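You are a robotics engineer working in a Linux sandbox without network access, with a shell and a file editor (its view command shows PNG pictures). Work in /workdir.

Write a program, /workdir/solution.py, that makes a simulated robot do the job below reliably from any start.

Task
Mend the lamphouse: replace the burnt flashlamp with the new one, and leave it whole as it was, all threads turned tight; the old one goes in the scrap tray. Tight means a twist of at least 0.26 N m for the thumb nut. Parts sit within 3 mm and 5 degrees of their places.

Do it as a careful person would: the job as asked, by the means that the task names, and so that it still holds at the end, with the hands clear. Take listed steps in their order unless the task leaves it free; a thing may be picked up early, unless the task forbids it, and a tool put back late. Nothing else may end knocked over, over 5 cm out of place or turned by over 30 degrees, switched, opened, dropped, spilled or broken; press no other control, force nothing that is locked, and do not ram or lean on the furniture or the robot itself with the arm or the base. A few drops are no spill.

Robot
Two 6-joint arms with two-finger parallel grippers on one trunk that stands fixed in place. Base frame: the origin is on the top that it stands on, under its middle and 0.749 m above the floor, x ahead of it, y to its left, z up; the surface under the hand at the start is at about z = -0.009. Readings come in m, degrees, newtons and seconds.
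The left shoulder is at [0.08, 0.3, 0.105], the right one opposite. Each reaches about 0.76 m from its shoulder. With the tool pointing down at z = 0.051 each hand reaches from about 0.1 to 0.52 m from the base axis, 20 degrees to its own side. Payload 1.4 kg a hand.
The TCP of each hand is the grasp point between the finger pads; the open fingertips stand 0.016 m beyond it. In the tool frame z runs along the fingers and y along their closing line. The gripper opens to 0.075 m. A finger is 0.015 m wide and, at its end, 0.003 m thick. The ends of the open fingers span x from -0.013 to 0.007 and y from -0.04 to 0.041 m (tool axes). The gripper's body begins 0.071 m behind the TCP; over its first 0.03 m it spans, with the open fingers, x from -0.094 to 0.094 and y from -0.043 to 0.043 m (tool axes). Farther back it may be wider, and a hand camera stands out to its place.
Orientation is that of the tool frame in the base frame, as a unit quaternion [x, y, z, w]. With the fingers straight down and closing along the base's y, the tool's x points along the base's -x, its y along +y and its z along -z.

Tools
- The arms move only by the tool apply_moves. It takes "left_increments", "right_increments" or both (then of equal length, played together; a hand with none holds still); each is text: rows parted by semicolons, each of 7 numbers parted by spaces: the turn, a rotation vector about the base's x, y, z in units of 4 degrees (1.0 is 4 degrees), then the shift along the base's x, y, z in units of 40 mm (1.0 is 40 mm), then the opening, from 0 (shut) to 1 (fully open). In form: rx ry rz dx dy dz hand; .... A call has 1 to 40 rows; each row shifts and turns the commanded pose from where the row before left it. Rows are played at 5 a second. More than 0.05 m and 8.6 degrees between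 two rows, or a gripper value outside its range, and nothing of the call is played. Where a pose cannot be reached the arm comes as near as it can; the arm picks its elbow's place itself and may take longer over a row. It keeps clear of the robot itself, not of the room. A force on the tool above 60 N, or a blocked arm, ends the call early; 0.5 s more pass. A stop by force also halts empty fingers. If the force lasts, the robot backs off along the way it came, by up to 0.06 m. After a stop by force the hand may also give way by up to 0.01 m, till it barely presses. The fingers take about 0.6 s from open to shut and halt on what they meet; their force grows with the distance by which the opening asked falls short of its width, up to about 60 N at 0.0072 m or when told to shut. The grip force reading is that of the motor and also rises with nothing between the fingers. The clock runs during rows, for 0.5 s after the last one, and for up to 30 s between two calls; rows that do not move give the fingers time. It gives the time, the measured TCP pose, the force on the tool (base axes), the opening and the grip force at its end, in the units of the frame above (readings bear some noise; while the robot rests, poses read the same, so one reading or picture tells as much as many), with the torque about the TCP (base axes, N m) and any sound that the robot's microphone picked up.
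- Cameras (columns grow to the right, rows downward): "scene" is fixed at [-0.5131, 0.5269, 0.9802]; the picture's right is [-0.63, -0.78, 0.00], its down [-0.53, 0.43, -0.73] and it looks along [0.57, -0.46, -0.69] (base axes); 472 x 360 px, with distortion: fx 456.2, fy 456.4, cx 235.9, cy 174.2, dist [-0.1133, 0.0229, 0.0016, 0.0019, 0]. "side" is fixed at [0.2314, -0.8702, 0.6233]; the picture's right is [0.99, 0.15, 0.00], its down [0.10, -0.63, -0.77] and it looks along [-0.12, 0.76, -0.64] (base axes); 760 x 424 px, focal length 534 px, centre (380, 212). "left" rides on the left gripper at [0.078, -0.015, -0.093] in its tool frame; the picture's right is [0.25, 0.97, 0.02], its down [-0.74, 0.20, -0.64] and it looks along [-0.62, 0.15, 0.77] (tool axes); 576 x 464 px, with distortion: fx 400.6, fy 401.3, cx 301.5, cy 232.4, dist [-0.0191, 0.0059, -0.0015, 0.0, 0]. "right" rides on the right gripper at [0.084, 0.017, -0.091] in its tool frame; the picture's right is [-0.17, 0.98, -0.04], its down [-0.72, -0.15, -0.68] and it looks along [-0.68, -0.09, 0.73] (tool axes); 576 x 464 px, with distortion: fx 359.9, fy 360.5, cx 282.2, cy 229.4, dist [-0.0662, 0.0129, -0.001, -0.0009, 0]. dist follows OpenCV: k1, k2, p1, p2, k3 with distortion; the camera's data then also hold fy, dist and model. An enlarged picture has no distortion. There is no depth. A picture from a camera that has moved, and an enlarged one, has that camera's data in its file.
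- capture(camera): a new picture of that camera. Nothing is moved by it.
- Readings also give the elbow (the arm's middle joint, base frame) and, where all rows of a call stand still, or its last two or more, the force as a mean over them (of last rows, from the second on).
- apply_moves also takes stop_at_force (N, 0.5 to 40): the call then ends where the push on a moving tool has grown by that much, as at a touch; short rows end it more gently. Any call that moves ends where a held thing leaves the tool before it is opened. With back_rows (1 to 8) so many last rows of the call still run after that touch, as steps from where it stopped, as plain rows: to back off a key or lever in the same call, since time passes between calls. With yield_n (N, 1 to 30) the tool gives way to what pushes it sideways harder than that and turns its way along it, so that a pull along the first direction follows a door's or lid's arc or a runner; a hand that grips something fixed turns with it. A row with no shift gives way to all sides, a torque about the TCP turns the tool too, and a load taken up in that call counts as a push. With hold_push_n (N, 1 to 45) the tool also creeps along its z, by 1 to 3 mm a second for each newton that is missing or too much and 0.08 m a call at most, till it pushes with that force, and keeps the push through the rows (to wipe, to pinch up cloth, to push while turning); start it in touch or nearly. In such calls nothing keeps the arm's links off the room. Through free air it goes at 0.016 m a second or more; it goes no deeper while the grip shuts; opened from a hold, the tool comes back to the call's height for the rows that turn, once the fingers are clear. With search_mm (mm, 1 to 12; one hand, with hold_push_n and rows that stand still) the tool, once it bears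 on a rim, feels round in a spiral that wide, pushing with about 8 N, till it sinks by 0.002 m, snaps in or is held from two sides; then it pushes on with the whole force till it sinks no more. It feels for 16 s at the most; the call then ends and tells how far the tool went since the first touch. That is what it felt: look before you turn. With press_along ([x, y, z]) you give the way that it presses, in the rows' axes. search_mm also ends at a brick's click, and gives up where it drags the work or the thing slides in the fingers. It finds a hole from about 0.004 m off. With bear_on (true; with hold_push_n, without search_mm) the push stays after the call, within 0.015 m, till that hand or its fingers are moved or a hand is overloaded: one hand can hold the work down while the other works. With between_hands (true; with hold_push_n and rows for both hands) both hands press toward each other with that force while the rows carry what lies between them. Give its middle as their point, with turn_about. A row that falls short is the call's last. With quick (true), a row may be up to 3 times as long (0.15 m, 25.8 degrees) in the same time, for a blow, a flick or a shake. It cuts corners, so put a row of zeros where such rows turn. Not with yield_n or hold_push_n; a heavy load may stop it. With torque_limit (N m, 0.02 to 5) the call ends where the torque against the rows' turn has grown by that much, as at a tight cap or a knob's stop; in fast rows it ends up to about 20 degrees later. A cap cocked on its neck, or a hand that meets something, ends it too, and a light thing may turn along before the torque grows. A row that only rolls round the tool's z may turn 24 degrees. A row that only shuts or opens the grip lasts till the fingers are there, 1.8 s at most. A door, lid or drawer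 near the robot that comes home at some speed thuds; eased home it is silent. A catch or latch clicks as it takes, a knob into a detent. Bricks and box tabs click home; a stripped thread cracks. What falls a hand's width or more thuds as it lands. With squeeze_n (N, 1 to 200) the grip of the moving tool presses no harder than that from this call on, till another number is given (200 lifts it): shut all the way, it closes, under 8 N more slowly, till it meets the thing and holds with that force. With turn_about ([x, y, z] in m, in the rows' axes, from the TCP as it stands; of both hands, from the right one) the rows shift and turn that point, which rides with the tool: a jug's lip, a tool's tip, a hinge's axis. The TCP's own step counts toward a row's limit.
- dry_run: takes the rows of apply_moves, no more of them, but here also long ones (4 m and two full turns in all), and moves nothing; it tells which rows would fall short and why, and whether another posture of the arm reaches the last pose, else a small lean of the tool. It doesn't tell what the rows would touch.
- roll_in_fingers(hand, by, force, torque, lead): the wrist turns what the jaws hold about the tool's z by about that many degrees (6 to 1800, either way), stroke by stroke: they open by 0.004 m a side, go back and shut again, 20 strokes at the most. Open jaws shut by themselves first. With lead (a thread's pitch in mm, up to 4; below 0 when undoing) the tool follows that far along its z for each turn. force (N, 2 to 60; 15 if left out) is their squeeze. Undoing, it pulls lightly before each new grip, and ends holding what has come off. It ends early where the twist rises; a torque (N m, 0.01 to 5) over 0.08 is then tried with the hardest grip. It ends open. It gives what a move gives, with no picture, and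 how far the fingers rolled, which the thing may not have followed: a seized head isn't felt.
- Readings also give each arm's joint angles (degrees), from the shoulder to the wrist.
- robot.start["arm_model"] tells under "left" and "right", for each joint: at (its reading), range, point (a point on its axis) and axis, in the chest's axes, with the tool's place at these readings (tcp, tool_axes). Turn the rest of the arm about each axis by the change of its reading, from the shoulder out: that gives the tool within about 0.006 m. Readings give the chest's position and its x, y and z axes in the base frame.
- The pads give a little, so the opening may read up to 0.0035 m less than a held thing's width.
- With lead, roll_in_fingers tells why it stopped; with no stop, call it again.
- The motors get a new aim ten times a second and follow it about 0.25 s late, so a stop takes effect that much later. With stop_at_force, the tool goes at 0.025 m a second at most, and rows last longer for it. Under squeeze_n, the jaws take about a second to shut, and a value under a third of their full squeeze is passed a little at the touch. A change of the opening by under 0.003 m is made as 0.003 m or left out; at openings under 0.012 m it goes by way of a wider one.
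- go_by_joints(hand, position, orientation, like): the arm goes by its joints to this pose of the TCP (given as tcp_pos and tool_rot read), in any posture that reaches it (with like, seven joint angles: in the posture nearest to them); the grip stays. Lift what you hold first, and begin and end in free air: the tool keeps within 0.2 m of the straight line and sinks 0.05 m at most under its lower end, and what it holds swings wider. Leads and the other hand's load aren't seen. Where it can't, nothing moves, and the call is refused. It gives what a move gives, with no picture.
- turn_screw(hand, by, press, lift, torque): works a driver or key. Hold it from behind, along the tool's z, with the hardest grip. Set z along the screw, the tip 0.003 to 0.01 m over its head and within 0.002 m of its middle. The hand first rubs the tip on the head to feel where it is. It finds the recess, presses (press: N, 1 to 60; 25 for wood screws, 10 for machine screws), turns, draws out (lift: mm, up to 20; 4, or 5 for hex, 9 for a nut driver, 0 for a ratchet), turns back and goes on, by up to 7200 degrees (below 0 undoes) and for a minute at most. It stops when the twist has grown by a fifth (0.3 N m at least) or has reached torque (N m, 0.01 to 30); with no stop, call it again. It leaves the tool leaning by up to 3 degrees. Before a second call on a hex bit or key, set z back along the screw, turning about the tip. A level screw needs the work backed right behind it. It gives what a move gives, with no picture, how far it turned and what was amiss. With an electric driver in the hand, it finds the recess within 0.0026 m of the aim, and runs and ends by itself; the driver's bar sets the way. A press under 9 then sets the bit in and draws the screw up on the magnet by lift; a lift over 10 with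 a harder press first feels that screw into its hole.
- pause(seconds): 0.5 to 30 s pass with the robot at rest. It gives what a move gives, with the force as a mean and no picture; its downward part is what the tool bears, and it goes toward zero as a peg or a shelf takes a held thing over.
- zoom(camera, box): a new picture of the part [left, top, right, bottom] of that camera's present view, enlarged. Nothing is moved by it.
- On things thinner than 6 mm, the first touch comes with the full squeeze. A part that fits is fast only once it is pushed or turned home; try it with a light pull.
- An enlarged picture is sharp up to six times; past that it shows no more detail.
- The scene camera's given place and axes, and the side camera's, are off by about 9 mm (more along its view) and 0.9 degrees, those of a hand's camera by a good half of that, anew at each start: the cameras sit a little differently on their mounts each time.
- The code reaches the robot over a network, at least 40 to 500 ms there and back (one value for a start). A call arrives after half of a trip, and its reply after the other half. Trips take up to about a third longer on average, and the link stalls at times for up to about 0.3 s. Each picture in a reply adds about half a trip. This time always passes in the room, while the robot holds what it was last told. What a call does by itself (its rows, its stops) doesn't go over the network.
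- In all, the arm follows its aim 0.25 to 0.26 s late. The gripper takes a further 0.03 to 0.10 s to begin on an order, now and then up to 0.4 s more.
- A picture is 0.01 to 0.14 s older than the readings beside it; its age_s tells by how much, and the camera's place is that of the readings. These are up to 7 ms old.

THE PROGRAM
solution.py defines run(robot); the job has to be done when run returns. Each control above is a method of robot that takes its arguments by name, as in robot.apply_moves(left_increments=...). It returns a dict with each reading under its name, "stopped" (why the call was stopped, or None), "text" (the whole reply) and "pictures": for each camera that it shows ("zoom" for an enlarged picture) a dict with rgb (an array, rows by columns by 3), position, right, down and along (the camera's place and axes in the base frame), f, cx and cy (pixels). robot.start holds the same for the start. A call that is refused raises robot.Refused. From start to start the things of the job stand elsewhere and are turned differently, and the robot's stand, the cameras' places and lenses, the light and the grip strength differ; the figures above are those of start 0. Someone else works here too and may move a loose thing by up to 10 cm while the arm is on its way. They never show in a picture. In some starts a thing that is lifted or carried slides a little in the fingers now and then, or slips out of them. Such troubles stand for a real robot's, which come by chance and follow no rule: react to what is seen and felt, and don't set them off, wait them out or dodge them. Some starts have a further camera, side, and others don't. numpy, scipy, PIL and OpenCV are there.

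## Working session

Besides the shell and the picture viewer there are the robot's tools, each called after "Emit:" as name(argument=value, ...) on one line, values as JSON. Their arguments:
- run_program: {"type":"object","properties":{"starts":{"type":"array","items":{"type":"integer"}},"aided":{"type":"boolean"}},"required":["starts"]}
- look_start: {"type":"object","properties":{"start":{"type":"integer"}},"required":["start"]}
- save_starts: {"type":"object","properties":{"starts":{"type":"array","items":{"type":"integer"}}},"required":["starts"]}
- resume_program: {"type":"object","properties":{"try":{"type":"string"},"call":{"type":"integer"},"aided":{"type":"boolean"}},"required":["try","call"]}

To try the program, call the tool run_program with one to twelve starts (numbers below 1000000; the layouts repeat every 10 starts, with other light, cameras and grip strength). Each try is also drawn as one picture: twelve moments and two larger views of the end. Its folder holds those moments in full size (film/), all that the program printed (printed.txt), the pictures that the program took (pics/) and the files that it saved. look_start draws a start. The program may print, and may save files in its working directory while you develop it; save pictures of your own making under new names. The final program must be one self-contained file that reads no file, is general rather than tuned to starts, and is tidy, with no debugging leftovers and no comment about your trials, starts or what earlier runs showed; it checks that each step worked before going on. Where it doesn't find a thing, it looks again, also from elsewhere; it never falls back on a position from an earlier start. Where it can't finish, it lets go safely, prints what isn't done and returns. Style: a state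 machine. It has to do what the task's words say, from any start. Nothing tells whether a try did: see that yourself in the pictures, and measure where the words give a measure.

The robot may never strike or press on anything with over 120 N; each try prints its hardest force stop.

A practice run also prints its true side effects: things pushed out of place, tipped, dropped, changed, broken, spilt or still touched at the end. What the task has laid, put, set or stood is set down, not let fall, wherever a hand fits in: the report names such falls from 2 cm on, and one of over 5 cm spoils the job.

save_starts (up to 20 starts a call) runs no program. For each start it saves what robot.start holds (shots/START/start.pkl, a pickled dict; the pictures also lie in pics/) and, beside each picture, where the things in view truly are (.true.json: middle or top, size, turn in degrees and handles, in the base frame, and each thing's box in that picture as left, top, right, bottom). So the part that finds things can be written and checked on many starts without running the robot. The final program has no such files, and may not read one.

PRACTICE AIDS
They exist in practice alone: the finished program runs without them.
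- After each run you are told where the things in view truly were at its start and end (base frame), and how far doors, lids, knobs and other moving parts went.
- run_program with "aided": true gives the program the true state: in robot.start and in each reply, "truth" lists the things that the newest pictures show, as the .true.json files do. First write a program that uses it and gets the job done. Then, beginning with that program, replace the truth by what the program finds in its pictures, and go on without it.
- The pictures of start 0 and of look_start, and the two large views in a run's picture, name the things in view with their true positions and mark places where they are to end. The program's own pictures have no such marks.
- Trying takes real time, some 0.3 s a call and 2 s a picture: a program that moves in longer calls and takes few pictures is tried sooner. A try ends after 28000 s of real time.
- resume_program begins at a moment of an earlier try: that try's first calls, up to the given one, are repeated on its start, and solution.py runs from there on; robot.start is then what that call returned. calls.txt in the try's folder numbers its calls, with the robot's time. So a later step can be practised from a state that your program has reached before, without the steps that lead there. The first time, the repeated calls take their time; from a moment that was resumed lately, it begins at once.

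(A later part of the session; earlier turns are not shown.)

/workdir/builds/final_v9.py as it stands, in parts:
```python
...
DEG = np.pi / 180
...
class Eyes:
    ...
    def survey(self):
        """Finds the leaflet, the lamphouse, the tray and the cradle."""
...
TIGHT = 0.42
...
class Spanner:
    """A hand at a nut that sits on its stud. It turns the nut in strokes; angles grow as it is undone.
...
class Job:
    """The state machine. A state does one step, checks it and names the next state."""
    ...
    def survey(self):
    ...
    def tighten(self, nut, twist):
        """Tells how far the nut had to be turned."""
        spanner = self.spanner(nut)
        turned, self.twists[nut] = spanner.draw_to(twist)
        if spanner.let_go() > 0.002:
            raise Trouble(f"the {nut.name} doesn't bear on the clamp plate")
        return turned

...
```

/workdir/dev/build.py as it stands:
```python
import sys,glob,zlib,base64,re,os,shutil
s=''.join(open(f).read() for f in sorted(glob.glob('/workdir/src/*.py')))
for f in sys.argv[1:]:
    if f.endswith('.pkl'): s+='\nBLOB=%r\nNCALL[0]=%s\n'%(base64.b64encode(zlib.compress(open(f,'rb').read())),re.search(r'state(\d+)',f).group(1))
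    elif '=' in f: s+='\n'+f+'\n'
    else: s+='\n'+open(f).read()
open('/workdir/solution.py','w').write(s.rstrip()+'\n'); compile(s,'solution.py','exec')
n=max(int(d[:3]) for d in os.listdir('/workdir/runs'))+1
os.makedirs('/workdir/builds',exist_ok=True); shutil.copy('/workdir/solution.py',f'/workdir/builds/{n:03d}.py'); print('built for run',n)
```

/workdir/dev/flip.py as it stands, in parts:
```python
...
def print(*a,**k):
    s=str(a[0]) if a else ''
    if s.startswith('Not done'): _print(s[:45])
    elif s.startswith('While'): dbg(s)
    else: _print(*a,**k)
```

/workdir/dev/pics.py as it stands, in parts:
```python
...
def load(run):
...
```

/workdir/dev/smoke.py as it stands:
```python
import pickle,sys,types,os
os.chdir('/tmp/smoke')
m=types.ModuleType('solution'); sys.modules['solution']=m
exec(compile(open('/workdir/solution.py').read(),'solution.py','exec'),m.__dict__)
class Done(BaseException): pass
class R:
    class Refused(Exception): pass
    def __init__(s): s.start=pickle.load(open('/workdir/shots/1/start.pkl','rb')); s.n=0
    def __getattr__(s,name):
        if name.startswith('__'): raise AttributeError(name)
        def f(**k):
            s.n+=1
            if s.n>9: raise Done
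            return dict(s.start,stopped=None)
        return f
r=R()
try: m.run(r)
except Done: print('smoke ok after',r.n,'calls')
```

View /workdir/view/early179.png

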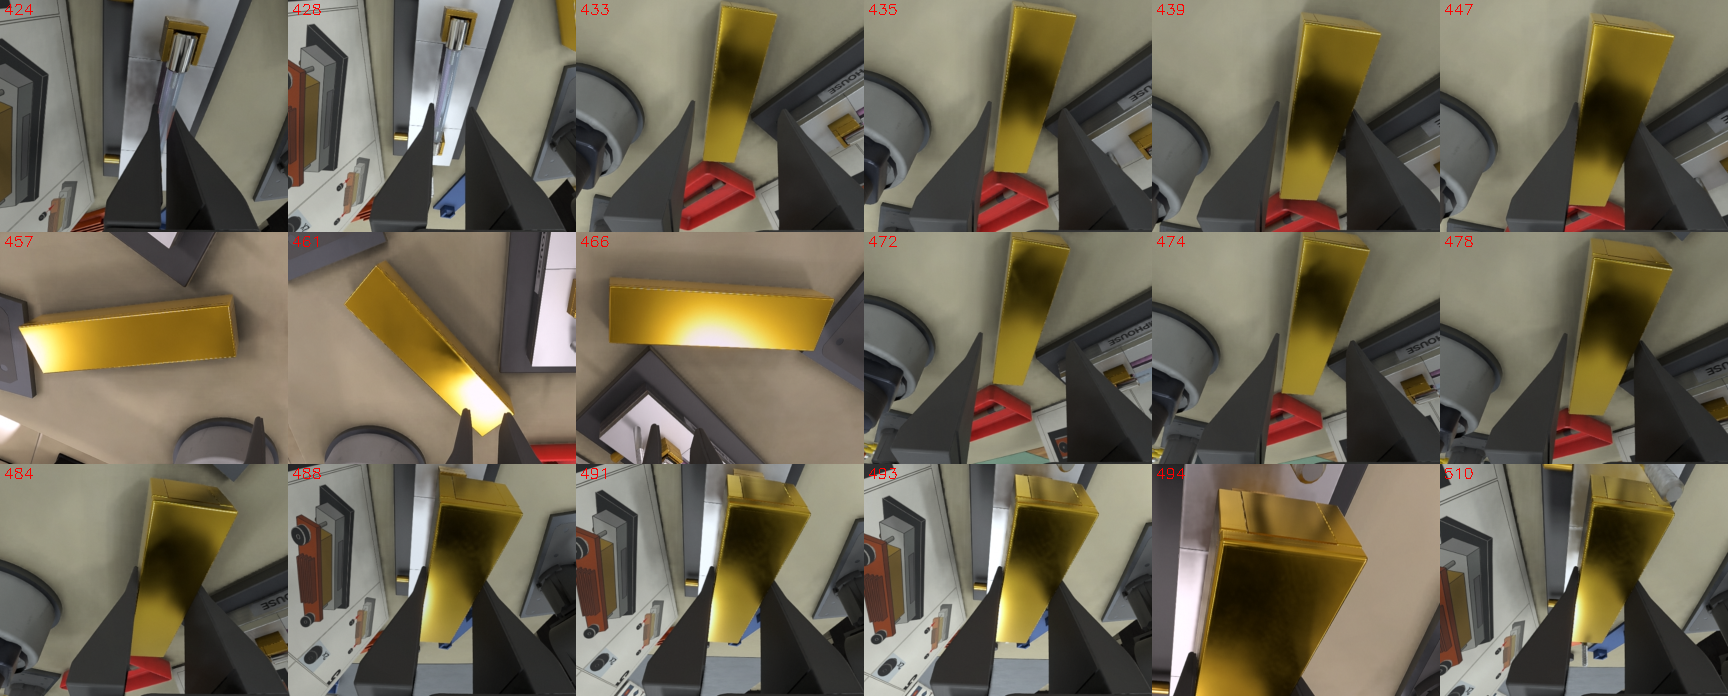

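```bash
cd /workdir
python3 - <<'E'
import pickle
s=pickle.load(open('shots/5/start.pkl','rb'))
open('dev/retest.py','w').write('''# scenario: resume at a try's end, and try the first nut once more against its true turn
EXTRA=%r
class Rb:
    def __init__(s,r): s.r=r; s.Refused=r.Refused; s.start={**EXTRA,**r.start}; s.t=r.start.get('truth',[])
    def __getattr__(s,n):
        def f(**k):
            x=getattr(s.r,n)(**k); s.t=x.get('truth') or s.t; return x
        return f
def run(robot):
    rb=Rb(robot); job=Job(rb); job.survey(); job.room.slippery=True
    def rel():
        n=[t for t in rb.t if t['name']=='thumb nut' and t['centre'][1]>.1]; p=[t for t in rb.t if t['name']=='clamp plate']
        return (n[0]['yaw']-p[0]['yaw'],p[0]['yaw'],n[0]['centre'][2],n[0]['foot_top_z'],n[0]['tilt']) if n and p else None
    print('before',rel()); tw=Spanner.twist
    def twist(s):
        v=tw(s); print('twist %%.2f'%%v,rel()); return v
    Spanner.twist=twist
    try: print('hand turned',job.tighten(job.room.nuts[0],TIGHT)/DEG)
    except Trouble as e: print(e)
    print('after',rel())
'''%{k:s[k] for k in ('arm_model','chest position')})
E
python3 dev/build.py dev/retest.py; python3 dev/smoke.py
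```

```text
built for run 45
smoke ok after 10 calls
```

Emit:
resume_program(try="044_start175", call=1227, aided=true)

```text
start 175: the program ran to its end; ended at 2227 s after 133 calls; force stops 0; side effects: none; picture: runs/045_start175/film.png
truly, at the start (base frame, m): lamphouse body middle [0.186, 0.088, 0.034], turned -91.0 degrees; new flashlamp middle [0.187, 0.361, 0.015], turned 99.0 degrees; reflector hood middle [0.186, 0.088, 0.041], turned -91.0 degrees; clamp plate middle [0.186, 0.089, 0.063], turned -91.0 degrees; thumb nut middle [0.188, 0.169, 0.069], turned -91.0 degrees; thumb nut middle [0.185, 0.008, 0.07], turned 151.0 degrees; scrap top [0.206, -0.189, 0.0], turned -92.0 degrees; lamp cradle middle [0.187, 0.361, 0.005], turned -81.0 degrees; scrap tray middle [0.206, -0.189, 0.01], turned -92.0 degrees; leaflet middle [0.378, 0.084, 0.128], turned -92.0 degrees; leaflet middle [0.579, 0.13, 0.128], turned 88.0 degrees; yellow coax plug middle [0.144, -0.561, 0.003], turned -92.0 degrees; white flat box left front ear middle [0.72, -0.065, -0.003], turned to -0.0 degrees (shut 90.0, open 0.0); white tray middle [0.765, -0.458, 0.011], turned 88.0 degrees; yellow coax plug middle [0.142, -0.613, 0.003], turned -92.0 degrees
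truly, at the end (base frame, m): lamphouse body middle [0.185, 0.087, 0.034], turned -97.0 degrees; new flashlamp middle [0.185, 0.087, 0.041], turned -97.0 degrees; reflector hood middle [0.186, 0.088, 0.041], turned -97.0 degrees; clamp plate middle [0.186, 0.087, 0.063], turned -97.0 degrees; thumb nut middle [0.195, 0.167, 0.07], turned -1.0 degrees; thumb nut middle [0.175, 0.008, 0.069], turned 106.0 degrees; burnt flashlamp middle [0.203, -0.189, 0.006], turned -92.0 degrees; scrap top [0.206, -0.189, 0.0], turned -92.0 degrees; lamp cradle middle [0.183, 0.36, 0.005], turned -81.0 degrees; leaflet middle [0.378, 0.084, 0.128], turned -92.0 degrees; scrap tray middle [0.206, -0.189, 0.01], turned -92.0 degrees; leaflet middle [0.579, 0.13, 0.128], turned 88.0 degrees
truly, parts that move: white flat box left front ear turns from 90 (shut) to 0 (open) degrees: -0 at the start, -0 to -0 on the way, -0 at the end
before (101.0, -97.0, 0.07, [0.062, 0.077], 0)
twist 0.42 (101.0, -97.0, 0.07, [0.062, 0.077], 0)
twist 0.57 (97.0, -97.0, 0.07, [0.062, 0.077], 0)
hand turned 10.0
after (96.0, -97.0, 0.07, [0.062, 0.077], 0)
```

```bash
cd /workdir; cp builds/final_v9.py solution.py; cmp solution.py runs/044_start180/solution.py && echo "solution.py is the version of run 044"
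```

```text
solution.py is the version of run 044
```

```bash
cd /workdir; cmp solution.py builds/final_v9.py && cmp solution.py runs/044_start169/solution.py && echo "tested version in place"; python3 dev/smoke.py; grep -cE 'dbg|truth|open\(' solution.py
```

```text
tested version in place
smoke ok after 10 calls
0
```

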